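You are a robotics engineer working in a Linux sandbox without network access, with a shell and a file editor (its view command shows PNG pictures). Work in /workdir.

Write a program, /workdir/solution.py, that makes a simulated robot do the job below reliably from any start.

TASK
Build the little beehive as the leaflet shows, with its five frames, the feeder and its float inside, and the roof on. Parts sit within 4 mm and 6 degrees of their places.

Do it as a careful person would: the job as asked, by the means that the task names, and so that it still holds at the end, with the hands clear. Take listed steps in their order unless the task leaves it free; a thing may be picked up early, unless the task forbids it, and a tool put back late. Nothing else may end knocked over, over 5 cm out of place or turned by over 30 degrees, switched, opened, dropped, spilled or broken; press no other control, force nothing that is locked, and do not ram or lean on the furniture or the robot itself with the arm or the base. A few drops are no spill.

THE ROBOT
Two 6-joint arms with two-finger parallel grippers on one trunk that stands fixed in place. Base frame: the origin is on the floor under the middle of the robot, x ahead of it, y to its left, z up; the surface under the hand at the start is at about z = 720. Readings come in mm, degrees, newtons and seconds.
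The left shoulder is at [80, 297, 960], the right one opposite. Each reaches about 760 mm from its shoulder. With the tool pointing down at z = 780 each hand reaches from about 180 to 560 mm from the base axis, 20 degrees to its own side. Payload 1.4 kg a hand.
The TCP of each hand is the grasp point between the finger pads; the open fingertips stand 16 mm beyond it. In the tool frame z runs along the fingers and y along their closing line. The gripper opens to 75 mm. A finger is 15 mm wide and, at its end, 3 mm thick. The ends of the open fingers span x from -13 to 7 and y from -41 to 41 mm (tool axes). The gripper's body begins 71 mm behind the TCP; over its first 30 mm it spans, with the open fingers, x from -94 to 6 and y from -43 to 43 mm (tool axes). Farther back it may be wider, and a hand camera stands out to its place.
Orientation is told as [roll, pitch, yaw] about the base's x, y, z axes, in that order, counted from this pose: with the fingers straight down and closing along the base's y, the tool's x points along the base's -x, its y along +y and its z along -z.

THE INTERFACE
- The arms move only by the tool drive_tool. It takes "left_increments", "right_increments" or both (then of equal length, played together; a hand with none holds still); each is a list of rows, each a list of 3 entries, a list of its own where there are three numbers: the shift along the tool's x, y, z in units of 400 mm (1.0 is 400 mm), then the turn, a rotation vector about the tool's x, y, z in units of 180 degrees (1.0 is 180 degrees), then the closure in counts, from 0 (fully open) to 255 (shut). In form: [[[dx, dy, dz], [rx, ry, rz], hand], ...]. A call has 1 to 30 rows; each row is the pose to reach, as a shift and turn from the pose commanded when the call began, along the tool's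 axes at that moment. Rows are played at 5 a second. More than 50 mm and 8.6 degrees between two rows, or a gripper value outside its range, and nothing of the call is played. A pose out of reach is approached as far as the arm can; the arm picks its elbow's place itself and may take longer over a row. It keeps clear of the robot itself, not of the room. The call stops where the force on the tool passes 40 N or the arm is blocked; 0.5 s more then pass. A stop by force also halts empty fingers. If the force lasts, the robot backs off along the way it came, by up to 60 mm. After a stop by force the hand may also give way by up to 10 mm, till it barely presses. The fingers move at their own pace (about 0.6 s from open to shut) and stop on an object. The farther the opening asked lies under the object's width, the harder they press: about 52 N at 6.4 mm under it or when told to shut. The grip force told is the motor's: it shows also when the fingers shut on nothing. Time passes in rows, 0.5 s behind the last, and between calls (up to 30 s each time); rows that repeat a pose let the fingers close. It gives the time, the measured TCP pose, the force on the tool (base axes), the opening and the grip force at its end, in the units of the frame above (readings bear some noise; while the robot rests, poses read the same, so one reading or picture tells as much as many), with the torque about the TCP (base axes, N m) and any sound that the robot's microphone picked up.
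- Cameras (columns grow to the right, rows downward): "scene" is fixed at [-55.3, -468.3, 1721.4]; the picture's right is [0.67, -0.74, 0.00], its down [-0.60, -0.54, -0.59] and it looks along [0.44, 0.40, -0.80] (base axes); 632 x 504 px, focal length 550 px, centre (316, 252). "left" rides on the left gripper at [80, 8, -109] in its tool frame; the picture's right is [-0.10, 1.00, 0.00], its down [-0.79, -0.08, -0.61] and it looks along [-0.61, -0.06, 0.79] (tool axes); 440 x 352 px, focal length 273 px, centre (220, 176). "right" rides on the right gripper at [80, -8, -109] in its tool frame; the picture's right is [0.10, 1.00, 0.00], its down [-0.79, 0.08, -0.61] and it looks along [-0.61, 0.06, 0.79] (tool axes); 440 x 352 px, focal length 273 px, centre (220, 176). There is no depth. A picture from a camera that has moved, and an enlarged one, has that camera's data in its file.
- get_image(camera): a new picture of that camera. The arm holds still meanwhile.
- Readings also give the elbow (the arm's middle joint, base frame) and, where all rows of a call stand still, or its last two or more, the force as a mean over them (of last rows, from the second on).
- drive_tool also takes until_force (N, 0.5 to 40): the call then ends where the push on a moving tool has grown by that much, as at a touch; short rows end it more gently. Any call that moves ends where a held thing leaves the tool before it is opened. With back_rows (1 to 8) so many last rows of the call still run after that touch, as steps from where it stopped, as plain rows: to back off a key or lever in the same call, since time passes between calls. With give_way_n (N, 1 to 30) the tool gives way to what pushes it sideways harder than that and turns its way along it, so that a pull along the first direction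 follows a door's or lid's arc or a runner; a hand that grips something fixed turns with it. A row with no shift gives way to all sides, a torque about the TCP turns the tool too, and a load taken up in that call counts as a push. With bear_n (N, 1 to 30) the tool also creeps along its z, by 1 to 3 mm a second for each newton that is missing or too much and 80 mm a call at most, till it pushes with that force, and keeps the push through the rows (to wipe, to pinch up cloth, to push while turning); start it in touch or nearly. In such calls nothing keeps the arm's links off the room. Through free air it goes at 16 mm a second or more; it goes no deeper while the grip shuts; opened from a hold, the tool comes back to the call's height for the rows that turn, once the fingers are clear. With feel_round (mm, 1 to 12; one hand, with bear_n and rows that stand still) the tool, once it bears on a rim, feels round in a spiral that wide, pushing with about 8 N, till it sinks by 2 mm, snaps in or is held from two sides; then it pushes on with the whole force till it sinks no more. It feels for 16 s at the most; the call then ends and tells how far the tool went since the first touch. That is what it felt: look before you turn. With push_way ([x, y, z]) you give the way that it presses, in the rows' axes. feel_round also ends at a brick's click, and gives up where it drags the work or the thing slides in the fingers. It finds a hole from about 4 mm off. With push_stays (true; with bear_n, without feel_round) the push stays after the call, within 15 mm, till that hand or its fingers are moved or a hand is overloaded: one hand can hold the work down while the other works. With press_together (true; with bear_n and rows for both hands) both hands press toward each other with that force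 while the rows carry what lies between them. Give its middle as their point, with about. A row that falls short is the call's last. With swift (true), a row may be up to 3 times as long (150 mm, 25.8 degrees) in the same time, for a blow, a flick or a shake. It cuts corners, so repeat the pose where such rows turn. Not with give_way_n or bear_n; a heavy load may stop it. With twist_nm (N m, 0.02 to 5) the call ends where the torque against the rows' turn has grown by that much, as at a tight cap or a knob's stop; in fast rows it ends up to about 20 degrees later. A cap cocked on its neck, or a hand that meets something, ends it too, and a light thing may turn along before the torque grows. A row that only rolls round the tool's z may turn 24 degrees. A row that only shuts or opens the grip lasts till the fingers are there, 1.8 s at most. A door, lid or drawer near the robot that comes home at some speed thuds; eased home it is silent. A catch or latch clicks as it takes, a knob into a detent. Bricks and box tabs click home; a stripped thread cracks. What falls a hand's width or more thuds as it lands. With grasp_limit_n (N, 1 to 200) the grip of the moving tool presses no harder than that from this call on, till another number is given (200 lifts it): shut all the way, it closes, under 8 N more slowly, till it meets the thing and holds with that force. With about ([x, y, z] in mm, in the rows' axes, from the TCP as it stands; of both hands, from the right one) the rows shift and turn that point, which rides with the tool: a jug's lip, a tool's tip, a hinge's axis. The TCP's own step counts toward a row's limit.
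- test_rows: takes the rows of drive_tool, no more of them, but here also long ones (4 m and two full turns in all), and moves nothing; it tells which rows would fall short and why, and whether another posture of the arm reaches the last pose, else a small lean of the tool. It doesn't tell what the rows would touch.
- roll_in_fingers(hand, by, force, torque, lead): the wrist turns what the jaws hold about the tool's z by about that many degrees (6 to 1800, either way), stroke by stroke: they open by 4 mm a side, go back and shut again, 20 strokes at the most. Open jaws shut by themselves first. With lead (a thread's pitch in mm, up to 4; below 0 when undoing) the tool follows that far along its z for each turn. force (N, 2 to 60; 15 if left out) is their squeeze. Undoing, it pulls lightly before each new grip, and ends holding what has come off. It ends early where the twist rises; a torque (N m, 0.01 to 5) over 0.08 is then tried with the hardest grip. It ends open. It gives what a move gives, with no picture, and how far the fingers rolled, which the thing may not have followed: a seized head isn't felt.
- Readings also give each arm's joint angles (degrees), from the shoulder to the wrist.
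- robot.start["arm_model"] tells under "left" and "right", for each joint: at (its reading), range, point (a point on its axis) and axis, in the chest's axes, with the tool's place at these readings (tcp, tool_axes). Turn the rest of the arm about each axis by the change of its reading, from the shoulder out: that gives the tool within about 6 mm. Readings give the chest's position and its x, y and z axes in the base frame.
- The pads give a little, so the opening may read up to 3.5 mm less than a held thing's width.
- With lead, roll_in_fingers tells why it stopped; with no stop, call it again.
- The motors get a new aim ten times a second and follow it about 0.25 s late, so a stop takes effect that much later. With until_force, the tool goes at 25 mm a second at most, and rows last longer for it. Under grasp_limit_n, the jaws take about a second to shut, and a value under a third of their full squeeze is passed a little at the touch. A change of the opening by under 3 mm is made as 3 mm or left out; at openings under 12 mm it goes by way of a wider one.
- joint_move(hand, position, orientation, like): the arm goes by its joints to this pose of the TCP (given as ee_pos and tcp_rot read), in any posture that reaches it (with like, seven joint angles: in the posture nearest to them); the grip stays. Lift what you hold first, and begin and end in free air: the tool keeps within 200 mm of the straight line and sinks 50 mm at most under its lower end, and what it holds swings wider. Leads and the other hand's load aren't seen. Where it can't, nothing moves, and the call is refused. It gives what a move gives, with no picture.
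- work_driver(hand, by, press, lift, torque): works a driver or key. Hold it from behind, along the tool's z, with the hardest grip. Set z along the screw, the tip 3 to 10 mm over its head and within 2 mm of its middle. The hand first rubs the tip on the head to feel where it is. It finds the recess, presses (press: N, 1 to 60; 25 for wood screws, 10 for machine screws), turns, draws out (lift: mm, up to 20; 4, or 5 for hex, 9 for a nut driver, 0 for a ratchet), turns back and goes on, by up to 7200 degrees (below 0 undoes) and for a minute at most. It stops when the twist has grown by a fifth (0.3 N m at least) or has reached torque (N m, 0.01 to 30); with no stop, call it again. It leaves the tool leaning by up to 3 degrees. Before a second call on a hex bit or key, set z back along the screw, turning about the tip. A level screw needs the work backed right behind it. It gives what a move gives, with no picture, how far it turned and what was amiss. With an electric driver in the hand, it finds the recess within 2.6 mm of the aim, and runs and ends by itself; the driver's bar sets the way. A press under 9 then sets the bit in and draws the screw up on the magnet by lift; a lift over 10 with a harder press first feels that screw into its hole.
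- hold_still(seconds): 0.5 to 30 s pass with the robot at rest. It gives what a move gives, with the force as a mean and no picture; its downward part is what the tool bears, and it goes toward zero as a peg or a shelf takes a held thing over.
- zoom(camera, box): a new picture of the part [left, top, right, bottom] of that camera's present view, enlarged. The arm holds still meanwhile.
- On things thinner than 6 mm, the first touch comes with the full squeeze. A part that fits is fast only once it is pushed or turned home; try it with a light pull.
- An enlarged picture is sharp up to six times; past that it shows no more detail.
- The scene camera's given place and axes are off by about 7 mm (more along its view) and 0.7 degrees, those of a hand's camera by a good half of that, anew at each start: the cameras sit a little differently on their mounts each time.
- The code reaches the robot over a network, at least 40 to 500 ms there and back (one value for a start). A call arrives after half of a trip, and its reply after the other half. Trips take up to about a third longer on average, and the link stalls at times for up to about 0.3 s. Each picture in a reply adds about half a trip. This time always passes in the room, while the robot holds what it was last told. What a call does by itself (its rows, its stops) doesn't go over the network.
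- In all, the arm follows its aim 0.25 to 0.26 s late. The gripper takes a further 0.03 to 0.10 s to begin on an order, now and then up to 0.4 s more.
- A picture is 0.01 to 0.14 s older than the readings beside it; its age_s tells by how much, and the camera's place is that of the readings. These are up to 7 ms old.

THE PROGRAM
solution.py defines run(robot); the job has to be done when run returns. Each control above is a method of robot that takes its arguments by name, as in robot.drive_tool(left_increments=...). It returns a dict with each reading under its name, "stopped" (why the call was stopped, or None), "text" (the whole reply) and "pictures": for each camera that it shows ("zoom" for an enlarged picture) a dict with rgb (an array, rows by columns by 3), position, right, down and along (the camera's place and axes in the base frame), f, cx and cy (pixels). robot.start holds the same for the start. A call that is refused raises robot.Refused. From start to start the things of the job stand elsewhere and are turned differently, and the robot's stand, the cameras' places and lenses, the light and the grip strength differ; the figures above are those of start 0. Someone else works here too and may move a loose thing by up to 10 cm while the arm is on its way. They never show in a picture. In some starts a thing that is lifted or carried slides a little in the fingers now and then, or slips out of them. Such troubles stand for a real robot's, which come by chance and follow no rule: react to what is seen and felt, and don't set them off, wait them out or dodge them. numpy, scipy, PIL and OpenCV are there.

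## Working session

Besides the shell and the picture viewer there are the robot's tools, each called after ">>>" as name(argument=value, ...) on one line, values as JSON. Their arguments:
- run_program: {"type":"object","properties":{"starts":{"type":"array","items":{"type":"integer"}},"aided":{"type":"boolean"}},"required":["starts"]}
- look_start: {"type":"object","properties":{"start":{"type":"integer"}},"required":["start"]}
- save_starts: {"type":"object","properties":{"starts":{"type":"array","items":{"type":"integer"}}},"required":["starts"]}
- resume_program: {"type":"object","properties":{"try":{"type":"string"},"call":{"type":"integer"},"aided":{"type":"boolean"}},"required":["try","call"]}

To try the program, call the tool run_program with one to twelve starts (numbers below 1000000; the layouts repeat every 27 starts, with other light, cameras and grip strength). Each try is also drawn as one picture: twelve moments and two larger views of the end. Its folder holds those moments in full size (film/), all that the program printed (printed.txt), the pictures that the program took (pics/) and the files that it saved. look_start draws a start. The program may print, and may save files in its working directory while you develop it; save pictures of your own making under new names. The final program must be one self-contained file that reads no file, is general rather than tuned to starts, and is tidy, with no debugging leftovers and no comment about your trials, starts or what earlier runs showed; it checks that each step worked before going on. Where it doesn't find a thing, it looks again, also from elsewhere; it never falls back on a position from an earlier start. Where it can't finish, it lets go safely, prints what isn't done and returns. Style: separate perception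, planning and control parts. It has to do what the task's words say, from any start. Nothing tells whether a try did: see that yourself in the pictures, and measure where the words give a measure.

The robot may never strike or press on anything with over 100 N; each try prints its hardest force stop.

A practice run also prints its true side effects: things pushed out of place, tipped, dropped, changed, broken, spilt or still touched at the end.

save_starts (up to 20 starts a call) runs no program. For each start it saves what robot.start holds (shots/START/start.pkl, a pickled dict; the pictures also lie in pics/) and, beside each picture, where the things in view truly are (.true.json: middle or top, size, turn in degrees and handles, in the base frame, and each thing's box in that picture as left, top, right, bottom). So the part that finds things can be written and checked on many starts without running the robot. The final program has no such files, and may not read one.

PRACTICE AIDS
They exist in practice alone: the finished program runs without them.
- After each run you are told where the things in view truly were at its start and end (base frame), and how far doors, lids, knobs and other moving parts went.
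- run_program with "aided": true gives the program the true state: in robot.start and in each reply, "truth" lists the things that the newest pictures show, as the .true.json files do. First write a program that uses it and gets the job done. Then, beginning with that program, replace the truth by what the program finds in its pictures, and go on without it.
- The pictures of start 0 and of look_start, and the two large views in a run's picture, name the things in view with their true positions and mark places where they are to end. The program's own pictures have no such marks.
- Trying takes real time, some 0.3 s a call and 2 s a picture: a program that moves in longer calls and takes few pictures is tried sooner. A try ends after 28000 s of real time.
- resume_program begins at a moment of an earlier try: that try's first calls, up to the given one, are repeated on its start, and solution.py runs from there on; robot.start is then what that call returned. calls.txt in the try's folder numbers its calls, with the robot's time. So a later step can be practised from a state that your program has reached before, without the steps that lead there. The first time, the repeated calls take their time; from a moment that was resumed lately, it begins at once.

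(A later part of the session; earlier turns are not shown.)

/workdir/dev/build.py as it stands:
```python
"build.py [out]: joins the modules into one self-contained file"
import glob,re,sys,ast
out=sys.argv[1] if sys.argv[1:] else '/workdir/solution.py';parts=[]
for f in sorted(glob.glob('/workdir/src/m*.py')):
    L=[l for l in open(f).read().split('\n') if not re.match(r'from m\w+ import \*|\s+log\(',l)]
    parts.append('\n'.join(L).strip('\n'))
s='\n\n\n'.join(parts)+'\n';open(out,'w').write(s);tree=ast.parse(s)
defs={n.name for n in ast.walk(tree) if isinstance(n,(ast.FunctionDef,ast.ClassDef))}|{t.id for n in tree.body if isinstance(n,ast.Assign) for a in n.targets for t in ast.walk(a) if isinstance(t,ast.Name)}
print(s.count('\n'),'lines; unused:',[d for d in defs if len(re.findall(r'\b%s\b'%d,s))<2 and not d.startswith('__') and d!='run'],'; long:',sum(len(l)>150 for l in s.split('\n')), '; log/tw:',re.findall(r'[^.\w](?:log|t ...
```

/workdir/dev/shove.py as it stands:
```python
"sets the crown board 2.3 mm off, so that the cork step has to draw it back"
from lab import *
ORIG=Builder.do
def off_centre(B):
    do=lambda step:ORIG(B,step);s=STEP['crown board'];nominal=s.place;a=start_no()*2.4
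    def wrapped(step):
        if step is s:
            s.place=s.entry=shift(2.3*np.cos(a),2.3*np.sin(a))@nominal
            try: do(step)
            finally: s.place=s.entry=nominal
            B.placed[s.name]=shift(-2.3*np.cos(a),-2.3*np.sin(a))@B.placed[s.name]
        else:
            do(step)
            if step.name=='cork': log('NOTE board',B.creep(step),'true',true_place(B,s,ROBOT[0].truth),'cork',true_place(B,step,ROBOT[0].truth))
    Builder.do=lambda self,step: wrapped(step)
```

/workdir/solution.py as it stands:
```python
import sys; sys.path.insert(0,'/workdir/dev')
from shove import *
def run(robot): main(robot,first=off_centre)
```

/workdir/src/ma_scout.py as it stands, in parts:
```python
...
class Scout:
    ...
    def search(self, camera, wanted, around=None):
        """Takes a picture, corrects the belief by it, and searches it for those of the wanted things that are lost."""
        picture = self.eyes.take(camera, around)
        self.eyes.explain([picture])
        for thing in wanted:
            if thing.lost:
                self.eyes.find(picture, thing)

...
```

```bash
cd /workdir
cp -r src bak/src_n; python3 dev/build.py /tmp/built.py; cat src/m1_base.py; cat src/m3_belief.py
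```

```text
2777 lines; unused: [] ; long: 0 ; log/tw: []
"""Builds the little beehive with two arms.

Parts of this file, in order: geometry, the kit's shapes, perception (belief, tracking, search),
planning, control, and the job itself. Units are mm, degrees (radians in twists) and seconds.
"""
import contextlib
import functools
import itertools

import cv2
import numpy as np
from scipy import linalg, sparse
from scipy.sparse import csgraph

# ======================================================================================
# Geometry: poses are 4x4 matrices, twists are (shift, rotation vector)
# ======================================================================================

TABLE = 720.0
SIDES = ("left", "right")
DEG = np.pi / 180
UP = np.array([0.0, 0.0, 1.0])


def step(twist):
    T = np.eye(4)
    T[:3, :3] = cv2.Rodrigues(np.array(twist[3:], float))[0]
    T[:3, 3] = twist[:3]
    return T


def step_within(twist, limits):
    return step(np.clip(twist, -limits, limits))


def twist_of(T):
    R = T[:3, :3]
    axis = np.array([R[2, 1] - R[1, 2], R[0, 2] - R[2, 0], R[1, 0] - R[0, 1]]) / 2
    if np.trace(R) < 2.999:
        axis = cv2.Rodrigues(np.ascontiguousarray(R))[0].ravel()
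    return np.r_[T[:3, 3], axis]


def shift(x=0.0, y=0.0, z=0.0):
    T = np.eye(4)
    T[:3, 3] = x, y, z
    return T


def turn(axis, degrees):
    """Turn about the axis 'x', 'y' or 'z'; an array of angles gives an array of poses."""
    i, j = {"x": (1, 2), "y": (2, 0), "z": (0, 1)}[axis]
    angle = np.asarray(degrees, float) * DEG
    T = np.tile(np.eye(4), angle.shape + (1, 1))
    T[..., i, i] = T[..., j, j] = np.cos(angle)
    T[..., j, i] = np.sin(angle)
    T[..., i, j] = -np.sin(angle)
    return T


def inv(T):
    out = np.eye(4)
    out[:3, :3] = T[:3, :3].T
    out[:3, 3] = -T[:3, 3] @ T[:3, :3]
    return out


def moved(T, points):
    return np.asarray(points, float) @ T[:3, :3].T + T[:3, 3]


def adjoint(T):
    """Takes a twist in the axes of T to one in the base frame."""
    R, (x, y, z) = T[:3, :3], T[:3, 3]
    A = np.zeros((6, 6))
    A[:3, :3] = A[3:, 3:] = R
    A[:3, 3:] = np.array([[0, -z, y], [z, 0, -x], [-y, x, 0]]) @ R
    return A


def gap(A, B):
    """Distance (mm) and angle (degrees) between two poses."""
    twist = twist_of(inv(A) @ B)
    return np.linalg.norm(twist[:3]), np.linalg.norm(twist[3:]) / DEG


def between(A, B, mm, degrees):
    """Poses on the straight way from A (left out) to B, in steps of at most this size."""
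    distance, angle = gap(A, B)
    count = max(1, int(np.ceil(max(distance / mm, angle / degrees))))
    twist = twist_of(inv(A) @ B)
    return [A @ step(twist * k / count) for k in range(1, count + 1)]


def yaw_of(T):
    return np.arctan2(T[1, 0], T[0, 0]) / DEG


def on_table(x, y, yaw=0.0):
    """A pose on the table; arrays give an array of poses."""
    T = turn("z", yaw)
    T[..., 0, 3], T[..., 1, 3], T[..., 2, 3] = x, y, TABLE
    return T


def lifted(T, height):
    return shift(0, 0, height) @ T


DOWN = turn("y", 180)


def pose_from_reading(position, rpy):
    return shift(*position) @ turn("z", rpy[2]) @ turn("y", rpy[1]) @ turn("x", rpy[0]) @ DOWN


# The arm: each joint as (offset from the one before, axis); the fingers lie beside the roll axis.
UPPER_ARM, FOREARM, ELBOW_OFFSET, WRIST, HAND, HAND_OFFSET = 264.0, 245.0, 60.0, 73.9, 166.5, 44.0
JOINTS = (((0, 0, 0), "z"), ((20, 0, 0), "y"), ((0, 0, UPPER_ARM), "y"),
          ((-ELBOW_OFFSET, 0, FOREARM), "y"), ((0, 0, WRIST), "x"), ((0, 0, 0), "z"))
SHOULDER = {"left": np.array([60.0, 300.0, 960.0]), "right": np.array([60.0, -300.0, 960.0])}
JOINT_LOW = np.array([-110.0, -88.0, 26.0, -88.0, -88.0, -118.0])
JOINT_HIGH = np.array([110.0, 118.0, 175.0, 88.0, 88.0, 118.0])


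def link_poses(base, angles):
    """The poses of the six links and, last, of the tool."""
    poses = [base]
    for (offset, axis), angle in zip(JOINTS, angles):
        poses.append(poses[-1] @ shift(*offset) @ turn(axis, angle))
    return poses[1:] + [poses[-1] @ shift(HAND_OFFSET, 0, HAND)]


def tool_at(side, angles):
    return link_poses(shift(*SHOULDER[side]), angles)[-1]


def joint_angles(side, tool):
    """Joint angles for one tool pose or many; the arm is stretched toward what is out of reach."""
    across, fingers, position = (np.moveaxis(tool[..., :3, k], -1, 0) for k in (0, 2, 3))
    x, y, z = (position[k] - HAND * fingers[k] - HAND_OFFSET * across[k] - SHOULDER[side][k] for k in range(3))
    pan = np.arctan2(y, x)
    cos, sin = np.cos(pan), np.sin(pan)
    swing = np.arcsin(np.clip(sin * fingers[0] - cos * fingers[1], -1, 1))
    pitch = np.arctan2(cos * fingers[0] + sin * fingers[1], fingers[2]) % (2 * np.pi)
    out = np.hypot(x, y) - JOINTS[1][0][0] - WRIST * np.sin(pitch)
    up = z - WRIST * np.cos(pitch)
    lower = np.hypot(FOREARM, ELBOW_OFFSET)
    bend = np.arccos(np.clip((out ** 2 + up ** 2 - UPPER_ARM ** 2 - lower ** 2) / (2 * UPPER_ARM * lower), -1, 1))
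    lift = np.arctan2(out, up) - np.arctan2(lower * np.sin(bend), UPPER_ARM + lower * np.cos(bend))
    elbow = bend + np.arctan2(ELBOW_OFFSET, FOREARM)
    radial, sideways = cos * across[0] + sin * across[1], cos * across[1] - sin * across[0]
    roll = np.arctan2(np.cos(swing) * sideways + np.sin(swing) * (np.sin(pitch) * radial + np.cos(pitch) * across[2]),
                      np.cos(pitch) * radial - np.sin(pitch) * across[2])
    return np.stack([pan, lift, elbow, pitch - lift - elbow, swing, roll], -1) / DEG


def slack(angles):
    """How many degrees the tightest joint has left; the elbow's last ones count half, as they add little reach."""
    return np.minimum((angles - JOINT_LOW) * [1, 1, 0.5, 1, 1, 1], JOINT_HIGH - angles).min(-1)
from m2_shapes import *

# ======================================================================================
# Perception 1: the belief. One Kalman filter holds the poses of all things and cameras and
# the errors of both arms, so that every picture improves all of them.
# ======================================================================================


def spread(mm, degrees):
    """Standard deviations of a twist; each argument is one number or three."""
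    return np.r_[np.broadcast_to(mm, 3), np.broadcast_to(degrees, 3) * DEG]


class Node:
    """A pose that is counted from a parent: another node, an arm's tool, or the base frame (None)."""

    def __init__(self, name, shape, parent, local, index):
        self.name, self.shape, self.parent, self.local, self.index = name, shape, parent, local, index
        self.lost = self.fallen = False

    @property
    def pose(self):
        return self.local if self.parent is None else self.parent.pose @ self.local

    @property
    def middle(self):
        return moved(self.pose, self.shape.middle)

    @property
    def corners(self):
        return moved(self.pose, self.shape.corners)

    @property
    def line(self):
        """This node and the nodes that it rides on."""
        return [self] + (self.parent.line if isinstance(self.parent, Node) else [])

    def jacobian(self, size):
        J = np.zeros((6, size)) if self.parent is None else self.parent.jacobian(size)
        J[:, self.index] += adjoint(self.pose)
        return J


class ArmModel:
    """Where an arm truly is, given its reading: offsets, sag and backlash of its joints."""

    # Rows: fixed offset, sag under the hand's weight, backlash, and a rest that changes as the arm moves.
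    EXPECTED = np.array([[0] * 6, [0, 0.4, 0, 1.5, 2.0, 1.0], [0, 0, 0, 0.1, 0.1, 0.05], [0] * 6])
    SPREAD = np.array([[2.0] * 6, [0, 0.8, 0.8, 1.2, 1.5, 1.5], [0, 0.05, 0.05, 0.08, 0.08, 0.08], [0.11] + [0.08] * 5])
    PAN_PLAY = 0.16
    HAND_MASS_AT = (-40, 0, -110)
    USUAL_LEVERS = np.array([0, 1.3, 1.1, 0.25, 0, 0])

    def __init__(self, belief, side, reading, mount):
        self.side, self.name = side, side
        self.base = belief.add_node(side + " base", None, None, shift(*SHOULDER[side]), spread(5, 1.0))
        self.errors, self.index = self.EXPECTED.copy(), belief.add_states(self.SPREAD.ravel())
        self.mount = mount
        self.camera = belief.add_node(side + " camera", None, self, mount, spread(3, 0.4))
        self.reading, self.opening = reading, 75.0
        self.refresh()

    def refresh(self):
        angles = joint_angles(self.side, self.reading)
        self.levers = self._levers(angles)
        self.links = link_poses(self.base.pose, angles + (self.levers * self.errors).sum(0))
        self.pose = self.links[-1]

    def _levers(self, angles):
        """How much each kind of error counts in each joint in this posture."""
        links = link_poses(np.eye(4), angles)
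        mass = moved(links[-1], self.HAND_MASS_AT)
        torque = np.array([(mass - T[:3, 3])[:2] @ T[1::-1, "xyz".index(axis)].dot(np.diag([1, -1])) for T, (_, axis) in zip(links, JOINTS)])
        return np.array([np.ones(6), torque / 300, np.tanh(torque / 3), np.ones(6)])

    def _true_angles(self, tools):
        return joint_angles(self.side, shift(*SHOULDER[self.side]) @ inv(self.base.pose) @ np.asarray(tools))

    def command_for(self, tool):
        """The reading at which the tool truly stands at this pose."""
        angles = true = self._true_angles(tool)
        for _ in range(2):
            angles = true - (self._levers(angles) * self.errors).sum(0)
        return tool_at(self.side, angles)

    def slack(self, tools):
        """How many degrees the tightest joint has left at one true tool pose or many."""
        true = self._true_angles(tools)
        return np.minimum(slack(true - self.errors[0] - self.USUAL_LEVERS * self.errors[1]), slack(true) + 3)

    def jacobian(self, size):
        J = self.base.jacobian(size)
        axes = np.array([adjoint(T)[:, 3 + "xyz".index(axis)] for T, (_, axis) in zip(self.links, JOINTS)]).T
        J[:, self.index] += np.tile(axes, 4) * self.levers.ravel() * DEG
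        return J

    def shapes(self):
        return hand_shapes(self.pose, self.opening) + [(shape, self.links[k]) for k, shape in LINKS.items()]


def camera_pose(picture):
    T = shift(*picture["position"])
    u, _, v = np.linalg.svd(np.array([picture["right"], picture["down"], picture["along"]]).T)
    T[:3, :3] = u @ v
    return T


def tool_reading(reply, side):
    return pose_from_reading(reply[side + "_ee_pos"], reply[side + "_tcp_rot"])


class Belief:
    IN_RACK = spread((0.7, 0.3, 0.2), (0.3, 0.05, 0.1))

    def __init__(self, start):
        self.cov = np.zeros((0, 0))
        self.nodes, self.things, self.arms = [], {}, {}
        pictures = start["pictures"]
        self.cameras = {"scene": self.add_node("scene camera", None, None, camera_pose(pictures["scene"]), spread(6, 0.6))}
        for side in SIDES:
            reading = tool_reading(start, side)
            self.arms[side] = ArmModel(self, side, reading, inv(reading) @ camera_pose(pictures[side]))
            self.cameras[side] = self.arms[side].camera
        self._pin([self.cameras["scene"]] + [arm.base for arm in self.arms.values()])
        self.things["platform"] = self.add_node("platform", PLATFORM, None, np.eye(4), spread((5, 0, 0), 0))
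        for name in (*RACKS, *LOOSE):
            root = self.things[name] = self.add_node(name, SHAPES[name], None, np.eye(4), np.zeros(6))
            root.lost = True
            for part, kind, y in RACKS.get(name, ()):
                self.things[part] = self.add_node(part, SHAPES[kind], root, shift(0, y, RACK_SEAT), self.IN_RACK)

    def _pin(self, nodes):
        """Pictures tell only how things stand to each other, so these nodes' mean place on the floor is taken as given."""
        D = sum((adjoint(shift(*-node.pose[:3, 3])) @ node.jacobian(len(self.cov)))[:2] for node in nodes)
        self.cov -= self.cov @ D.T @ np.linalg.solve(D @ self.cov @ D.T, D @ self.cov)

    def add_states(self, deviations):
        old = len(self.cov)
        self.cov = np.pad(self.cov, (0, len(deviations)))
        self.cov[old:, old:] = np.diag(np.square(deviations))
        return slice(old, len(self.cov))

    def add_node(self, name, shape, parent, local, deviations):
        self.nodes.append(Node(name, shape, parent, local, self.add_states(deviations)))
        return self.nodes[-1]

    def known(self):
        return [thing for thing in self.things.values() if not any(node.lost for node in thing.line)]

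    def family(self, thing):
        """The thing and all that rides on it."""
        return [other for other in self.things.values() if thing in other.line]

    def put(self, thing, parent, local, deviations):
        """Sets a thing at a new pose, forgetting what was known of it."""
        thing.parent, thing.local, thing.lost = parent, local, False
        self.cov[thing.index] = self.cov[:, thing.index] = 0
        self.loosen(thing, deviations)

    def lose(self, thing, fallen=False):
        """The thing's place is no longer known, nor, if it has fallen, which way up it lies."""
        thing.lost, thing.fallen = True, thing.fallen or fallen

    def reframe(self, thing, shape, T):
        """From now on the thing is counted as this shape, which stands so in its present axes."""
        F = np.eye(len(self.cov))
        F[thing.index, thing.index] = adjoint(inv(T))
        self.cov, thing.shape, thing.local = F @ self.cov @ F.T, shape, thing.local @ T

    def loosen(self, node, deviations, frame=np.eye(4)):
        """The node may have moved by this much along and about a frame that is given in its own axes."""
        A = adjoint(frame)
        self.cov[node.index, node.index] += A @ np.diag(np.square(deviations)) @ A.T

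    def loosen_alike(self, things, deviation):
        """These things may all have made the same shift, of about this vector (base frame) either way."""
        change = np.zeros(len(self.cov))
        for thing in things:
            change[thing.index][:3] = deviation @ thing.pose[:3, :3]
        self.cov += np.outer(change, change)

    def attach(self, thing, parent):
        """From now on the thing moves with this parent."""
        F, pose = np.eye(len(self.cov)), thing.pose
        F[thing.index] = adjoint(inv(pose)) @ self.relative(thing, parent)
        self.cov = F @ self.cov @ F.T
        thing.parent, thing.local = parent, pose if parent is None else inv(parent.pose) @ pose

    def correct(self, change):
        for node in self.nodes:
            node.local = node.local @ step(change[node.index])
        for arm in self.arms.values():
            arm.errors = arm.errors + change[arm.index].reshape(4, 6)
            arm.refresh()

    def snapshot(self):
        return (self.cov.copy(), [(node.shape, node.parent, node.local, node.lost) for node in self.nodes],
                [arm.errors.copy() for arm in self.arms.values()])

    def restore(self, snapshot):
        self.cov = snapshot[0].copy()
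        for node, state in zip(self.nodes, snapshot[1]):
            node.shape, node.parent, node.local, node.lost = state
        for arm, errors in zip(self.arms.values(), snapshot[2]):
            arm.errors = errors.copy()
            arm.refresh()

    def arm_moved(self, side, readings, opening, slow, jolt):
        """Follows an arm through these readings; jolt (degrees) is what a contact or a load may add."""
        arm = self.arms[side]
        travel = np.diff(joint_angles(side, np.array([arm.reading, *readings])), axis=0)
        keep = np.exp(-np.abs(travel).sum(0) / 15 - 0.03 * (0.5 + np.abs(travel).sum()))
        play = arm.errors[3, 0]
        for pan in travel[:, 0]:
            play = np.clip(play - pan, -arm.PAN_PLAY, arm.PAN_PLAY)
        keep[0] = 0.8 * np.exp(-np.abs(travel[:, 0]).sum() / 0.4)
        arm.errors[3] *= keep
        arm.errors[3, 0] = 0.8 * play if slow else 0.0
        rest = slice(arm.index.stop - 6, arm.index.stop)
        self.cov[rest] *= keep[:, None]
        self.cov[:, rest] *= keep
        self.cov[rest, rest] += np.diag(arm.SPREAD[3] ** 2 * (1 - keep ** 2) + jolt ** 2)
        arm.reading, arm.opening = readings[-1], opening
        arm.refresh()

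    def relative(self, thing, other):
        """How the thing's pose as seen from the other node (a twist in the base frame) changes with the states."""
        return thing.jacobian(len(self.cov)) - (0 if other is None else other.jacobian(len(self.cov)))

    def observe(self, thing, other, expected, deviations, frame=np.eye(4)):
        """The thing is known to stand so, counted from the other node; an infinite deviation says nothing."""
        known = np.isfinite(deviations)
        A = adjoint(inv(frame))[known]
        D = A @ adjoint(inv(thing.pose)) @ self.relative(thing, other)
        gain = self.cov @ D.T @ np.linalg.inv(D @ self.cov @ D.T + np.diag(deviations[known] ** 2))
        self.correct(gain @ A @ twist_of(inv(thing.pose) @ other.pose @ expected))
        self.cov -= gain @ D @ self.cov
        self.cov = (self.cov + self.cov.T) / 2

    def doubt(self, thing, other):
        """Largest standard deviation (mm) of the thing's corners as seen from the other node."""
        D = adjoint(inv(thing.pose)) @ self.relative(thing, other)
        A = np.array([adjoint(shift(*-corner))[:3] for corner in thing.shape.corners]) @ D
        return float(np.sqrt(np.einsum("cin,nm,cim->ci", A, self.cov, A, optimize=True).max()))

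    def robot_shapes(self):
        return TRUNK[1:] + [part for arm in self.arms.values() for part in arm.shapes()]
```

```bash
cd /workdir; python3 dev/build.py; python3 -m pyflakes solution.py 2>&1 | head; python3 - <<'E'
import ast,re
s=open('/workdir/solution.py').read();t=ast.parse(s)
# locals that are assigned but never read
for f in ast.walk(t):
    if isinstance(f,ast.FunctionDef):
        st={n.id for n in ast.walk(f) if isinstance(n,ast.Name) and isinstance(n.ctx,ast.Store)}|{a.arg for a in f.args.args}
        ld={n.id for n in ast.walk(f) if isinstance(n,ast.Name) and isinstance(n.ctx,ast.Load)}
        u=st-ld-{'_','self'}
        if u: print(f.name,u)
print([l for l in s.split('\n') if re.search(r'open\(|pickle|truth|/workdir|TODO|\btrial\b.*#|start \d',l)])
E
grep -n "#" solution.py | grep -v "=====" | cut -c1-190
```

```text
2777 lines; unused: [] ; long: 0 ; log/tw: []
python3.13: No module named pyflakes
[]
16:# Geometry: poses are 4x4 matrices, twists are (shift, rotation vector)
117:# The arm: each joint as (offset from the one before, axis); the fingers lie beside the roll axis.
164:# Shapes of the kit and of the robot: unions of boxes. A part's origin is the middle of its
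165:# foot, x runs along it, z is up. The hive's front is its -y side.
168:# Colour of a top and of a side face as (red - green, blue - green, brightness), all logarithmic
169:# and counted from the table's colour, and the spread of the first two.
328:# The other ways in which a small part may lie after a fall.
336:# How far a part strays in its seat (standard deviations: mm along, and degrees about, its axes).
345:# What stands in each rack: name, kind and the place of its slot.
353:# Counted from the runner rack: the bench's front edge, its ends, and the space that is left to the leaflet and the props.
394:# Perception 1: the belief. One Kalman filter holds the poses of all things and cameras and
395:# the errors of both arms, so that every picture improves all of them.
437:    # Rows: fixed offset, sag under the hand's weight, backlash, and a rest that changes as the arm moves.
641:# Perception 2: tracking. The shapes' edges are laid over a picture, matched to edges of the
642:# right colours, and the belief is corrected by what is left between them.
932:# Perception 3: taking pictures, and searching them for things whose place isn't known
974:        materials = {m for shape, _ in group for m in shape.material} - {MATERIAL["white"]}  # white is too like the table
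1036:# For the search: a thing's telling material and the yaws that look different. A thing is sought
1037:# only when those of the stages before it are found, since it could be mistaken for a part of them.
1052:    # How far a thing may have gone unnoticed and still be followed: on the table, and in the fingers.
1147:            share = min([share] + [part + 0.25 for part, samples in singles if samples >= 30])  # no picture may flatly deny it
1187:            guesses.append((0.3, thing.shape, thing.pose))  # the hive may only have been hidden
1201:# Planning 1: ways and viewpoints that are within reach and clear of everything
1273:    ARM_GAP = 42.0  # the robot lets its arms come no nearer to each other than about this
1291:        if clearance(points[:len(self.hand)], TRUNK) < 40:  # the robot guards its trunk by where it reads its hand to be
1352:    # With the wrist close above the shoulder, the readings tell too little about the arm's posture.
1391:# Planning 2: the leaflet's steps, and which hand takes a part how
1449:    # There is no room for a finger between block and wall, so the block goes in leaning and rights itself.
1452:    # A finger has hardly room between runner and wall, so the runner is let go just above its seat.
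1463:    # The fingers don't fit into the feeder, so the float is let go with its foot just inside the mouth.
1476:ORDER = STEPS[:-3] + STEPS[7:]  # what hangs in the hive is checked again before the crown board covers it
1478:SWAY = 45.0  # the hand needs room this far along a leaning part's axis, at the same height, to push the part upright
1480:# Where the shut fingertips stand beside a runner's teeth, and the gap that they leave to them.
1483:# Grips that need only bring a part to a better spot on the bench.
1597:# Planning 3: where the hive should stand. No one site suits both arms for every step,
1598:# so the hive is slid on the bench when the steps to come are easier elsewhere.
1762:                cost += 12 * (thing.name in ("back wall", "front wall", "crown board"))  # these would shift in their seats
1829:# Control 1: one arm
1892:            halted = bool(stopped) or "out of reach" in reply["text"]  # the robot then counts rows from where the arm is
1954:        lead, jammed = np.zeros(3), False  # x, y and yaw
1992:# Control 2: moving the cameras, to find things and to learn the arms' errors
2005:    # Spots (x, y) of the bench that the left hand searches; the right hand takes their mirror images.
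2056:            if thing.fallen and not thing.lost:  # only an enlarged picture tells which way up it lies
2114:# Control 3: handling a part. One hand works while the other one's camera watches.
2152:    # ---- looking
2198:    # ---- sharing the room
2223:    # ---- taking
2272:    # ---- setting down
2374:    # ---- finding a part that has left the fingers
2402:# Control 4: the job
2414:        self.placed = {}  # for each part in the hive: its place, the way round that it was set in
2415:        self.homes = {}  # for each part taken: its parent and local pose when it last stood outside the hive
2416:        self.failed = []  # the transfers that came to nothing in this step
2419:    # ---- setting a part in
2445:        return distance, angle - 4 * (KIND[step.name] == "runner")  # a runner that leans is righted before the frames go in
2575:    # ---- making room
2635:            for slack in (6, 0):  # one hand may have to pass the part on to the other
2639:    # ---- when something goes wrong
2719:    # ---- the steps in their order
```

```bash
cd /workdir; cp solution.py bak/built_053.py
```

```text
(no output)
```

>>> run_program(starts=[14,15,16,17,18,19,20,21,22,23,24,25])

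```text
start 14: the program ran to its end; ended at 1145 s after 848 calls; force stops 0; side effects: none; picture: runs/053_start14/film.png
truly, at the start (base frame, mm): hive floor middle [460.0, 90.0, 785.0], turned -179.0 degrees; hive end wall middle [425.0, 480.0, 785.0], turned -90.0 degrees; hive end wall middle [425.0, 443.0, 785.0], turned -90.0 degrees; hive front wall middle [425.0, 399.0, 785.0], turned 0.0 degrees; hive back wall middle [425.0, 346.0, 785.0], turned 0.0 degrees; notched runner middle [425.0, 303.0, 743.0], turned 0.0 degrees; notched runner middle [425.0, 270.0, 743.0], turned 0.0 degrees; comb frame middle [455.0, -72.0, 774.0], turned -90.0 degrees; comb frame middle [455.0, -112.0, 774.0], turned -90.0 degrees; comb frame middle [455.0, -152.0, 774.0], turned -90.0 degrees; comb frame middle [455.0, -192.0, 774.0], turned -90.0 degrees; comb frame middle [455.0, -232.0, 774.0], turned -90.0 degrees; syrup feeder middle [455.0, -272.0, 774.0], turned -90.0 degrees; feeder float middle [255.0, -231.0, 726.0], turned -132.0 degrees; entrance block middle [241.0, 257.0, 735.0], turned -162.0 degrees; crown board middle [426.0, 672.0, 734.0], turned -127.0 degrees
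truly, at the end (base frame, mm): hive floor middle [316.0, 118.0, 785.0], turned -150.0 degrees; hive end wall middle [234.0, 48.0, 792.0], turned -150.0 degrees; hive front wall middle [291.0, 162.0, 792.0], turned 30.0 degrees; crown board middle [326.0, 102.0, 859.0], turned 30.0 degrees; hive roof middle [326.0, 102.0, 867.0], turned -150.0 degrees
the fingers didn't shut on the roof
the roof has slipped out of the fingers
the roof has been moved
the hive is built; mm from their places: end wall 1: 0.9, end wall 2: 0.6, back wall: 0.9, front wall: 0.6, entrance block: 1.0, runner 1: 0.5, runner 2: 0.7, frame 1: 2.0, frame 2: 2.3, frame 3: 2.3, frame 4: 1.0, frame 5: 1.6, feeder: 1.3, float: 2.3, crown board: 0.6, cork: 1.4, roof: 2.1

start 15: the program ran to its end; ended at 949 s after 730 calls; force stops 0; side effects: none; picture: runs/053_start15/film.png
truly, at the start (base frame, mm): hive floor middle [291.0, 123.0, 785.0], turned -93.0 degrees; hive end wall middle [425.0, 480.0, 785.0], turned -90.0 degrees; hive end wall middle [425.0, 443.0, 785.0], turned -90.0 degrees; hive front wall middle [425.0, 399.0, 785.0], turned 0.0 degrees; hive back wall middle [425.0, 346.0, 785.0], turned 0.0 degrees; notched runner middle [425.0, 303.0, 743.0], turned 0.0 degrees; notched runner middle [425.0, 270.0, 743.0], turned 0.0 degrees; comb frame middle [455.0, -72.0, 774.0], turned -90.0 degrees; comb frame middle [455.0, -112.0, 774.0], turned -90.0 degrees; comb frame middle [455.0, -152.0, 774.0], turned -90.0 degrees; comb frame middle [455.0, -192.0, 774.0], turned -90.0 degrees; comb frame middle [455.0, -232.0, 774.0], turned -90.0 degrees; syrup feeder middle [455.0, -272.0, 774.0], turned -90.0 degrees; feeder float middle [327.0, -195.0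, 726.0], turned 170.0 degrees; entrance block middle [245.0, 452.0, 735.0], turned -68.0 degrees; crown board middle [362.0, 660.0, 734.0], turned 105.0 degrees
truly, at the end (base frame, mm): hive floor middle [335.0, 109.0, 785.0], turned -152.0 degrees; hive front wall middle [312.0, 154.0, 792.0], turned 28.0 degrees; comb frame middle [357.0, 100.0, 794.0], turned 27.0 degrees; entrance block middle [303.0, 170.0, 750.0], turned -152.0 degrees; crown board middle [344.0, 93.0, 859.0], turned 28.0 degrees; feed hole cork middle [344.0, 93.0, 858.0], turned 72.0 degrees; hive roof middle [345.0, 94.0, 867.0], turned 28.0 degrees
the hive is built; mm from their places: end wall 1: 0.5, end wall 2: 0.2, back wall: 1.6, front wall: 1.5, entrance block: 1.2, runner 1: 1.1, runner 2: 2.0, frame 1: 2.0, frame 2: 2.3, frame 3: 1.3, frame 4: 1.5, frame 5: 1.7, feeder: 1.3, float: 1.9, crown board: 0.7, cork: 1.6, roof: 1.7

start 16: the program ran to its end; ended at 1164 s after 817 calls; force stops 0; side effects: none; picture: runs/053_start16/film.png
truly, at the start (base frame, mm): hive floor middle [389.0, 43.0, 785.0], turned -95.0 degrees; hive end wall middle [425.0, 430.0, 785.0], turned -90.0 degrees; hive end wall middle [425.0, 393.0, 785.0], turned -90.0 degrees; hive front wall middle [425.0, 350.0, 785.0], turned 0.0 degrees; hive back wall middle [425.0, 297.0, 785.0], turned 0.0 degrees; notched runner middle [425.0, 253.0, 743.0], turned 0.0 degrees; notched runner middle [425.0, 220.0, 743.0], turned 0.0 degrees; comb frame middle [455.0, -122.0, 774.0], turned -90.0 degrees; comb frame middle [455.0, -162.0, 774.0], turned -90.0 degrees; comb frame middle [455.0, -202.0, 774.0], turned -90.0 degrees; comb frame middle [455.0, -242.0, 774.0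], turned -90.0 degrees; comb frame middle [455.0, -282.0, 774.0], turned -90.0 degrees; syrup feeder middle [455.0, -322.0, 774.0], turned -90.0 degrees; feeder float middle [256.0, -247.0, 726.0], turned -3.0 degrees; entrance block middle [250.0, 227.0, 735.0], turned -117.0 degrees; crown board middle [437.0, 613.0, 734.0], turned 0.0 degrees
truly, at the end (base frame, mm): hive floor middle [317.0, 30.0, 785.0], turned 75.0 degrees; hive end wall middle [272.0, -67.0, 792.0], turned -105.0 degrees; comb frame middle [295.0, 21.0, 794.0], turned -105.0 degrees; crown board middle [299.0, 35.0, 859.0], turned -105.0 degrees; hive roof middle [300.0, 36.0, 867.0], turned -106.0 degrees
the runner 1 has slipped out of the fingers
the feeder has slipped out of the fingers
the crown board has slipped out of the fingers
the hive is built; mm from their places: end wall 1: 1.8, end wall 2: 1.7, back wall: 0.5, front wall: 0.4, entrance block: 1.3, runner 1: 0.1, runner 2: 0.6, frame 1: 1.1, frame 2: 0.9, frame 3: 0.8, frame 4: 0.5, frame 5: 0.6, feeder: 1.6, float: 1.7, crown board: 0.9, cork: 0.7, roof: 1.4

start 17: the program ran to its end; ended at 1051 s after 829 calls; force stops 0; side effects: none; picture: runs/053_start17/film.png
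truly, at the start (base frame, mm): hive floor middle [434.0, 8.0, 785.0], turned -90.0 degrees; hive end wall middle [425.0, 380.0, 785.0], turned -90.0 degrees; hive end wall middle [425.0, 343.0, 785.0], turned -90.0 degrees; hive front wall middle [425.0, 299.0, 785.0], turned 0.0 degrees; hive back wall middle [425.0, 246.0, 785.0], turned 0.0 degrees; notched runner middle [425.0, 203.0, 743.0], turned 0.0 degrees; notched runner middle [425.0, 170.0, 743.0], turned 0.0 degrees; comb frame middle [455.0, -172.0, 774.0], turned -90.0 degrees; comb frame middle [455.0, -212.0, 774.0], turned -90.0 degrees; comb frame middle [455.0, -252.0, 774.0], turned -90.0 degrees; comb frame middle [455.0, -292.0, 774.0], turned -90.0 degrees; comb frame middle [455.0, -332.0, 774.0], turned -90.0 degrees; syrup feeder middle [455.0, -372.0, 774.0], turned -90.0 degrees; feeder float middle [214.0, -72.0, 726.0], turned -163.0 degrees; entrance block middle [245.0, 167.0, 735.0], turned 132.0 degrees; crown board middle [290.0, 530.0, 734.0], turned 96.0 degrees
truly, at the end (base frame, mm): hive floor middle [354.0, 15.0, 785.0], turned 19.0 degrees; hive end wall middle [248.0, -3.0, 792.0], turned -161.0 degrees; comb frame middle [363.0, 39.0, 794.0], turned 19.0 degrees; crown board middle [348.0, 34.0, 859.0], turned 20.0 degrees; hive roof middle [348.0, 34.0, 867.0], turned 20.0 degrees
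the hive is built; mm from their places: end wall 1: 0.5, end wall 2: 1.6, back wall: 2.1, front wall: 1.3, entrance block: 1.1, runner 1: 3.0, runner 2: 2.0, frame 1: 2.3, frame 2: 1.3, frame 3: 1.5, frame 4: 1.8, frame 5: 3.0, feeder: 2.1, float: 0.9, crown board: 1.3, cork: 2.0, roof: 1.7

start 18: the program ran to its end; ended at 758 s after 451 calls; force stops 0; side effects: none; picture: runs/053_start18/film.png
truly, at the start (base frame, mm): hive floor middle [398.0, 156.0, 785.0], turned 0.0 degrees; hive end wall middle [475.0, 530.0, 785.0], turned -90.0 degrees; hive end wall middle [475.0, 493.0, 785.0], turned -90.0 degrees; hive front wall middle [475.0, 450.0, 785.0], turned 0.0 degrees; hive back wall middle [475.0, 397.0, 785.0], turned 0.0 degrees; notched runner middle [475.0, 353.0, 743.0], turned 0.0 degrees; notched runner middle [475.0, 320.0, 743.0], turned 0.0 degrees; comb frame middle [505.0, -22.0, 774.0], turned -90.0 degrees; comb frame middle [505.0, -62.0, 774.0], turned -90.0 degrees; comb frame middle [505.0, -102.0, 774.0], turned -90.0 degrees; comb frame middle [505.0, -142.0, 774.0], turned -90.0 degrees; comb frame middle [505.0, -182.0, 774.0], turned -90.0 degrees; syrup feeder middle [505.0, -222.0, 774.0], turned -90.0 degrees; feeder float middle [301.0, -84.0, 726.0], turned -32.0 degrees; entrance block middle [550.0, 560.0, 735.0], turned 4.0 degrees; crown board middle [502.0, 695.0, 734.0], turned 168.0 degrees
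truly, at the end (base frame, mm): hive floor middle [349.0, 118.0, 785.0], turned 2.0 degrees; hive end wall middle [242.0, 135.0, 792.0], turned 2.0 degrees; hive end wall middle [455.0, 142.0, 792.0], turned 2.0 degrees; hive front wall middle [353.0, 67.0, 792.0], turned -178.0 degrees; hive back wall middle [344.0, 207.0, 792.0], turned 2.0 degrees; notched runner middle [475.0, 353.0, 743.0], turned 0.0 degrees; notched runner middle [475.0, 320.0, 743.0], turned 0.0 degrees; comb frame middle [505.0, -22.0, 774.0], turned -90.0 degrees; comb frame middle [505.0, -62.0, 774.0], turned -90.0 degrees; comb frame middle [505.0, -102.0, 774.0], turned -90.0 degrees; comb frame middle [505.0, -142.0, 774.0], turned -90.0 degrees; comb frame middle [505.0, -182.0, 774.0], turned -90.0 degrees; syrup feeder middle [505.0, -222.0, 774.0], turned -90.0 degrees; entrance block middle [550.0, 560.0, 735.0], turned 4.0 degrees; crown board middle [502.0, 695.0, 734.0], turned 168.0 degrees; hive roof middle [505.0, -421.0, 754.0], turned 60.0 degrees
no way to set the entrance block aside
no way to set the entrance block aside
no way to set the entrance block aside
no way to set the entrance block aside
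no way to set the entrance block aside
no way to set the entrance block aside
no way to set the entrance block aside
no way to set the entrance block aside
giving up, the entrance block isn't in its place; not done: entrance block, runner 1, runner 2, frame 1, frame 2, frame 3, frame 4, frame 5, feeder, float, crown board, cork, roof

start 19: the program ran to its end; ended at 1348 s after 936 calls; force stops 0; side effects: none; picture: runs/053_start19/film.png
truly, at the start (base frame, mm): hive floor middle [301.0, 172.0, 785.0], turned 81.0 degrees; hive end wall middle [425.0, 530.0, 785.0], turned -90.0 degrees; hive end wall middle [425.0, 493.0, 785.0], turned -90.0 degrees; hive front wall middle [425.0, 449.0, 785.0], turned 0.0 degrees; hive back wall middle [425.0, 396.0, 785.0], turned 0.0 degrees; notched runner middle [425.0, 353.0, 743.0], turned 0.0 degrees; notched runner middle [425.0, 320.0, 743.0], turned 0.0 degrees; comb frame middle [455.0, -22.0, 774.0], turned -90.0 degrees; comb frame middle [455.0, -62.0, 774.0], turned -90.0 degrees; comb frame middle [455.0, -102.0, 774.0], turned -90.0 degrees; comb frame middle [455.0, -142.0, 774.0], turned -90.0 degrees; comb frame middle [455.0, -182.0, 774.0], turned -90.0 degrees; syrup feeder middle [455.0, -222.0, 774.0], turned -90.0 degrees; feeder float middle [249.0, -238.0, 726.0], turned -6.0 degrees; entrance block middle [249.0, 469.0, 735.0], turned 24.0 degrees; crown board middle [323.0, 701.0, 734.0], turned -102.0 degrees
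truly, at the end (base frame, mm): hive floor middle [334.0, 153.0, 785.0], turned -159.0 degrees; hive end wall middle [242.0, 97.0, 792.0], turned -159.0 degrees; crown board middle [341.0, 134.0, 859.0], turned -159.0 degrees; feed hole cork middle [340.0, 134.0, 858.0], turned 115.0 degrees; hive roof middle [340.0, 133.0, 867.0], turned 21.0 degrees
the hive is built; mm from their places: end wall 1: 2.9, end wall 2: 0.7, back wall: 1.7, front wall: 1.9, entrance block: 1.1, runner 1: 1.9, runner 2: 1.8, frame 1: 1.8, frame 2: 2.2, frame 3: 1.2, frame 4: 0.9, frame 5: 0.4, feeder: 1.5, float: 1.8, crown board: 2.2, cork: 1.8, roof: 2.8

start 20: the program ran to its end; ended at 1044 s after 790 calls; force stops 0; side effects: none; picture: runs/053_start20/film.png
truly, at the start (base frame, mm): hive floor middle [489.0, 68.0, 785.0], turned -92.0 degrees; hive end wall middle [525.0, 430.0, 785.0], turned -90.0 degrees; hive end wall middle [525.0, 393.0, 785.0], turned -90.0 degrees; hive front wall middle [525.0, 349.0, 785.0], turned 0.0 degrees; hive back wall middle [525.0, 296.0, 785.0], turned 0.0 degrees; notched runner middle [525.0, 253.0, 743.0], turned 0.0 degrees; notched runner middle [525.0, 220.0, 743.0], turned 0.0 degrees; comb frame middle [555.0, -122.0, 774.0], turned -90.0 degrees; comb frame middle [555.0, -162.0, 774.0], turned -90.0 degrees; comb frame middle [555.0, -202.0, 774.0], turned -90.0 degrees; comb frame middle [555.0, -242.0, 774.0], turned -90.0 degrees; comb frame middle [555.0, -282.0, 774.0], turned -90.0 degrees; syrup feeder middle [555.0, -322.0, 774.0], turned -90.0 degrees; feeder float middle [415.0, -91.0, 726.0], turned -111.0 degrees; entrance block middle [336.0, 161.0, 735.0], turned 100.0 degrees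; crown board middle [595.0, 600.0, 734.0], turned -19.0 degrees
truly, at the end (base frame, mm): hive floor middle [433.0, 27.0, 785.0], turned 178.0 degrees; hive back wall middle [431.0, -62.0, 792.0], turned 178.0 degrees; comb frame middle [418.0, 8.0, 794.0], turned -2.0 degrees; crown board middle [432.0, 8.0, 859.0], turned 178.0 degrees; hive roof middle [433.0, 9.0, 867.0], turned 178.0 degrees
the float has been moved
the float has been moved
the hive is built; mm from their places: end wall 1: 1.4, end wall 2: 2.2, back wall: 1.6, front wall: 0.6, entrance block: 1.4, runner 1: 1.0, runner 2: 0.4, frame 1: 1.7, frame 2: 1.0, frame 3: 2.2, frame 4: 1.3, frame 5: 1.9, feeder: 1.0, float: 1.8, crown board: 0.5, cork: 1.1, roof: 1.4

start 21: the program ran to its end; ended at 1288 s after 760 calls; force stops 0; side effects: none; picture: runs/053_start21/film.png
truly, at the start (base frame, mm): hive floor middle [459.0, 42.0, 785.0], turned -97.0 degrees; hive end wall middle [425.0, 430.0, 785.0], turned -90.0 degrees; hive end wall middle [425.0, 393.0, 785.0], turned -90.0 degrees; hive front wall middle [425.0, 349.0, 785.0], turned 0.0 degrees; hive back wall middle [425.0, 296.0, 785.0], turned 0.0 degrees; notched runner middle [425.0, 253.0, 743.0], turned 0.0 degrees; notched runner middle [425.0, 220.0, 743.0], turned 0.0 degrees; comb frame middle [455.0, -122.0, 774.0], turned -90.0 degrees; comb frame middle [455.0, -162.0, 774.0], turned -90.0 degrees; comb frame middle [455.0, -202.0, 774.0], turned -90.0 degrees; comb frame middle [455.0, -242.0, 774.0], turned -90.0 degrees; comb frame middle [455.0, -282.0, 774.0], turned -90.0 degrees; syrup feeder middle [455.0, -322.0, 774.0], turned -90.0 degrees; feeder float middle [275.0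, -277.0, 726.0], turned 116.0 degrees; entrance block middle [269.0, 358.0, 735.0], turned 31.0 degrees; crown board middle [356.0, 620.0, 734.0], turned 133.0 degrees
truly, at the end (base frame, mm): hive floor middle [322.0, 45.0, 785.0], turned -167.0 degrees; hive end wall middle [223.0, 4.0, 792.0], turned -167.0 degrees; hive back wall middle [343.0, -41.0, 792.0], turned -167.0 degrees; comb frame middle [342.0, 31.0, 794.0], turned 13.0 degrees; crown board middle [328.0, 27.0, 859.0], turned 13.0 degrees; feed hole cork middle [328.0, 28.0, 858.0], turned -9.0 degrees; hive roof middle [328.0, 28.0, 867.0], turned 13.0 degrees
the hive is built; mm from their places: end wall 1: 1.6, end wall 2: 0.5, back wall: 1.2, front wall: 0.6, entrance block: 1.2, runner 1: 1.2, runner 2: 0.7, frame 1: 2.3, frame 2: 2.3, frame 3: 2.3, frame 4: 1.5, frame 5: 1.8, feeder: 1.5, float: 1.6, crown board: 1.6, cork: 2.3, roof: 2.3

start 22: the program ran to its end; ended at 1013 s after 785 calls; force stops 0; side effects: none; picture: runs/053_start22/film.png
truly, at the start (base frame, mm): hive floor middle [542.0, 47.0, 785.0], turned -88.0 degrees; hive end wall middle [525.0, 430.0, 785.0], turned -90.0 degrees; hive end wall middle [525.0, 393.0, 785.0], turned -90.0 degrees; hive front wall middle [525.0, 349.0, 785.0], turned 0.0 degrees; hive back wall middle [525.0, 296.0, 785.0], turned 0.0 degrees; notched runner middle [525.0, 253.0, 743.0], turned 0.0 degrees; notched runner middle [525.0, 220.0, 743.0], turned 0.0 degrees; comb frame middle [555.0, -122.0, 774.0], turned -90.0 degrees; comb frame middle [555.0, -162.0, 774.0], turned -90.0 degrees; comb frame middle [555.0, -202.0, 774.0], turned -90.0 degrees; comb frame middle [555.0, -242.0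, 774.0], turned -90.0 degrees; comb frame middle [555.0, -282.0, 774.0], turned -90.0 degrees; syrup feeder middle [555.0, -322.0, 774.0], turned -90.0 degrees; feeder float middle [413.0, -210.0, 726.0], turned -64.0 degrees; entrance block middle [354.0, 468.0, 735.0], turned 53.0 degrees; crown board middle [551.0, 608.0, 734.0], turned 108.0 degrees
truly, at the end (base frame, mm): hive floor middle [392.0, 46.0, 785.0], turned -168.0 degrees; hive front wall middle [382.0, 95.0, 792.0], turned 12.0 degrees; comb frame middle [410.0, 31.0, 794.0], turned 11.0 degrees; entrance block middle [378.0, 112.0, 750.0], turned 12.0 degrees; crown board middle [397.0, 27.0, 859.0], turned 12.0 degrees; feed hole cork middle [396.0, 28.0, 858.0], turned 48.0 degrees; hive roof middle [397.0, 28.0, 867.0], turned -168.0 degrees
the hive is built; mm from their places: end wall 1: 1.6, end wall 2: 1.1, back wall: 0.6, front wall: 1.1, entrance block: 1.5, runner 1: 0.8, runner 2: 1.3, frame 1: 1.3, frame 2: 1.7, frame 3: 0.6, frame 4: 0.7, frame 5: 1.5, feeder: 1.5, float: 1.8, crown board: 1.3, cork: 1.3, roof: 2.3

start 23: the program ran to its end; ended at 1002 s after 802 calls; force stops 0; side effects: none; picture: runs/053_start23/film.png
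truly, at the start (base frame, mm): hive floor middle [440.0, 200.0, 785.0], turned 80.0 degrees; hive end wall middle [425.0, 580.0, 785.0], turned -90.0 degrees; hive end wall middle [425.0, 543.0, 785.0], turned -90.0 degrees; hive front wall middle [425.0, 499.0, 785.0], turned 0.0 degrees; hive back wall middle [425.0, 446.0, 785.0], turned 0.0 degrees; notched runner middle [425.0, 403.0, 743.0], turned 0.0 degrees; notched runner middle [425.0, 370.0, 743.0], turned 0.0 degrees; comb frame middle [455.0, 28.0, 774.0], turned -90.0 degrees; comb frame middle [455.0, -12.0, 774.0], turned -90.0 degrees; comb frame middle [455.0, -52.0, 774.0], turned -90.0 degrees; comb frame middle [455.0, -92.0, 774.0], turned -90.0 degrees; comb frame middle [455.0, -132.0, 774.0], turned -90.0 degrees; syrup feeder middle [455.0, -172.0, 774.0], turned -90.0 degrees; feeder float middle [307.0, -134.0, 726.0], turned -58.0 degrees; entrance block middle [242.0, 541.0, 735.0], turned -71.0 degrees; crown board middle [528.0, 809.0, 734.0], turned 179.0 degrees
truly, at the end (base frame, mm): hive floor middle [350.0, 216.0, 785.0], turned -140.0 degrees; hive front wall middle [318.0, 255.0, 792.0], turned 41.0 degrees; entrance block middle [306.0, 268.0, 750.0], turned -139.0 degrees; crown board middle [363.0, 201.0, 859.0], turned 40.0 degrees; hive roof middle [363.0, 202.0, 867.0], turned 41.0 degrees
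the hive is built; mm from their places: end wall 1: 1.9, end wall 2: 0.5, back wall: 0.4, front wall: 1.3, entrance block: 1.4, runner 1: 0.4, runner 2: 0.9, frame 1: 1.6, frame 2: 1.7, frame 3: 0.9, frame 4: 1.6, frame 5: 1.8, feeder: 1.4, float: 3.1, crown board: 0.8, cork: 0.4, roof: 1.2

start 24: the program ran to its end; ended at 1108 s after 792 calls; force stops 0; side effects: none; picture: runs/053_start24/film.png
truly, at the start (base frame, mm): hive floor middle [430.0, 50.0, 785.0], turned 86.0 degrees; hive end wall middle [425.0, 430.0, 785.0], turned -90.0 degrees; hive end wall middle [425.0, 393.0, 785.0], turned -90.0 degrees; hive front wall middle [425.0, 350.0, 785.0], turned 0.0 degrees; hive back wall middle [425.0, 297.0, 785.0], turned 0.0 degrees; notched runner middle [425.0, 253.0, 743.0], turned 0.0 degrees; notched runner middle [425.0, 220.0, 743.0], turned 0.0 degrees; comb frame middle [455.0, -122.0, 774.0], turned -90.0 degrees; comb frame middle [455.0, -162.0, 774.0], turned -90.0 degrees; comb frame middle [455.0, -202.0, 774.0], turned -90.0 degrees; comb frame middle [455.0, -242.0, 774.0], turned -90.0 degrees; comb frame middle [455.0, -282.0, 774.0], turned -90.0 degrees; syrup feeder middle [455.0, -322.0, 774.0], turned -90.0 degrees; feeder float middle [249.0, -6.0, 726.0], turned -1.0 degrees; crown board middle [517.0, 613.0, 734.0], turned 166.0 degrees; feed hole cork middle [274.0, -149.0, 732.0], turned 21.0 degrees
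truly, at the end (base frame, mm): hive floor middle [336.0, 18.0, 785.0], turned -175.0 degrees; hive front wall middle [333.0, 68.0, 792.0], turned 5.0 degrees; comb frame middle [324.0, -2.0, 794.0], turned 4.0 degrees; entrance block middle [330.0, 85.0, 750.0], turned 5.0 degrees; crown board middle [338.0, -2.0, 859.0], turned 6.0 degrees; hive roof middle [337.0, -2.0, 867.0], turned -174.0 degrees
the hive is built; mm from their places: end wall 1: 1.1, end wall 2: 1.2, back wall: 0.4, front wall: 1.3, entrance block: 1.6, runner 1: 0.6, runner 2: 1.2, frame 1: 2.8, frame 2: 2.9, frame 3: 0.7, frame 4: 2.1, frame 5: 1.6, feeder: 1.4, float: 1.8, crown board: 1.5, cork: 2.1, roof: 1.1

start 25: the program ran to its end; ended at 1004 s after 806 calls; force stops 0; side effects: none; picture: runs/053_start25/film.png
truly, at the start (base frame, mm): hive floor middle [465.0, 37.0, 785.0], turned -83.0 degrees; hive end wall middle [525.0, 430.0, 785.0], turned -90.0 degrees; hive end wall middle [525.0, 393.0, 785.0], turned -90.0 degrees; hive front wall middle [525.0, 349.0, 785.0], turned 0.0 degrees; hive back wall middle [525.0, 296.0, 785.0], turned 0.0 degrees; notched runner middle [525.0, 253.0, 743.0], turned 0.0 degrees; notched runner middle [525.0, 220.0, 743.0], turned 0.0 degrees; comb frame middle [555.0, -122.0, 774.0], turned -90.0 degrees; comb frame middle [555.0, -162.0, 774.0], turned -90.0 degrees; comb frame middle [555.0, -202.0, 774.0], turned -90.0 degrees; comb frame middle [555.0, -242.0, 774.0], turned -90.0 degrees; comb frame middle [555.0, -282.0, 774.0], turned -90.0 degrees; syrup feeder middle [555.0, -322.0, 774.0], turned -90.0 degrees; feeder float middle [441.0, -376.0, 726.0], turned -118.0 degrees; entrance block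 middle [353.0, 253.0, 735.0], turned -68.0 degrees; crown board middle [606.0, 637.0, 734.0], turned -159.0 degrees
truly, at the end (base frame, mm): hive floor middle [393.0, 57.0, 785.0], turned -172.0 degrees; hive end wall middle [291.0, 21.0, 792.0], turned -171.0 degrees; hive back wall middle [408.0, -30.0, 792.0], turned -172.0 degrees; comb frame middle [382.0, 37.0, 794.0], turned 9.0 degrees; crown board middle [396.0, 38.0, 859.0], turned 8.0 degrees; hive roof middle [396.0, 38.0, 867.0], turned -172.0 degrees
the crown board has slipped out of the fingers
the hive is built; mm from their places: end wall 1: 1.7, end wall 2: 1.0, back wall: 2.0, front wall: 0.5, entrance block: 1.4, runner 1: 1.9, runner 2: 0.3, frame 1: 2.7, frame 2: 2.0, frame 3: 1.5, frame 4: 1.5, frame 5: 0.9, feeder: 1.2, float: 1.9, crown board: 0.9, cork: 1.5, roof: 0.9
```

```bash
cd /workdir; ls runs/053_start14 runs/053_start14/film; ls runs/053_start14/pics | wc -l; ls runs/053_start14/pics | tail -6; tail -12 runs/053_start14/calls.txt | cut -c1-200; cat runs/053_start14/pics/$(ls runs/053_start14/pics | grep json | tail -1) | head -c 600
```

```text
runs/053_start14:
calls.txt
film
film.png
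pics
printed.txt
solution.py

runs/053_start14/film:
00_0s.png
01_39s.png
02_80s.png
03_126s.png
04_200s.png
05_280s.png
06_432s.png
07_568s.png
08_707s.png
09_877s.png
10_991s.png
11_1145s.png
884
898_right.json
898_right.png
899_zoom.json
899_zoom.png
900_zoom.json
900_zoom.png
837 1124.3 s drive_tool
838 1124.4 s get_image
839 1124.6 s zoom
840 1128.0 s drive_tool
841 1128.1 s get_image
842 1128.3 s zoom
843 1128.5 s zoom
844 1130.8 s drive_tool
845 1135.6 s drive_tool
846 1137.1 s drive_tool
847 1143.8 s drive_tool
848 1144.6 s drive_tool
{"position": [-106.0, -422.2, 1852.3], "right": [0.5728, -0.8197, 0.0], "down": [-0.6942, -0.4851, -0.5317], "along": [0.4359, 0.3046, -0.8469], "f": 1629.7, "cx": 592.5, "cy": 295.5, "age_s": 0.086}
```

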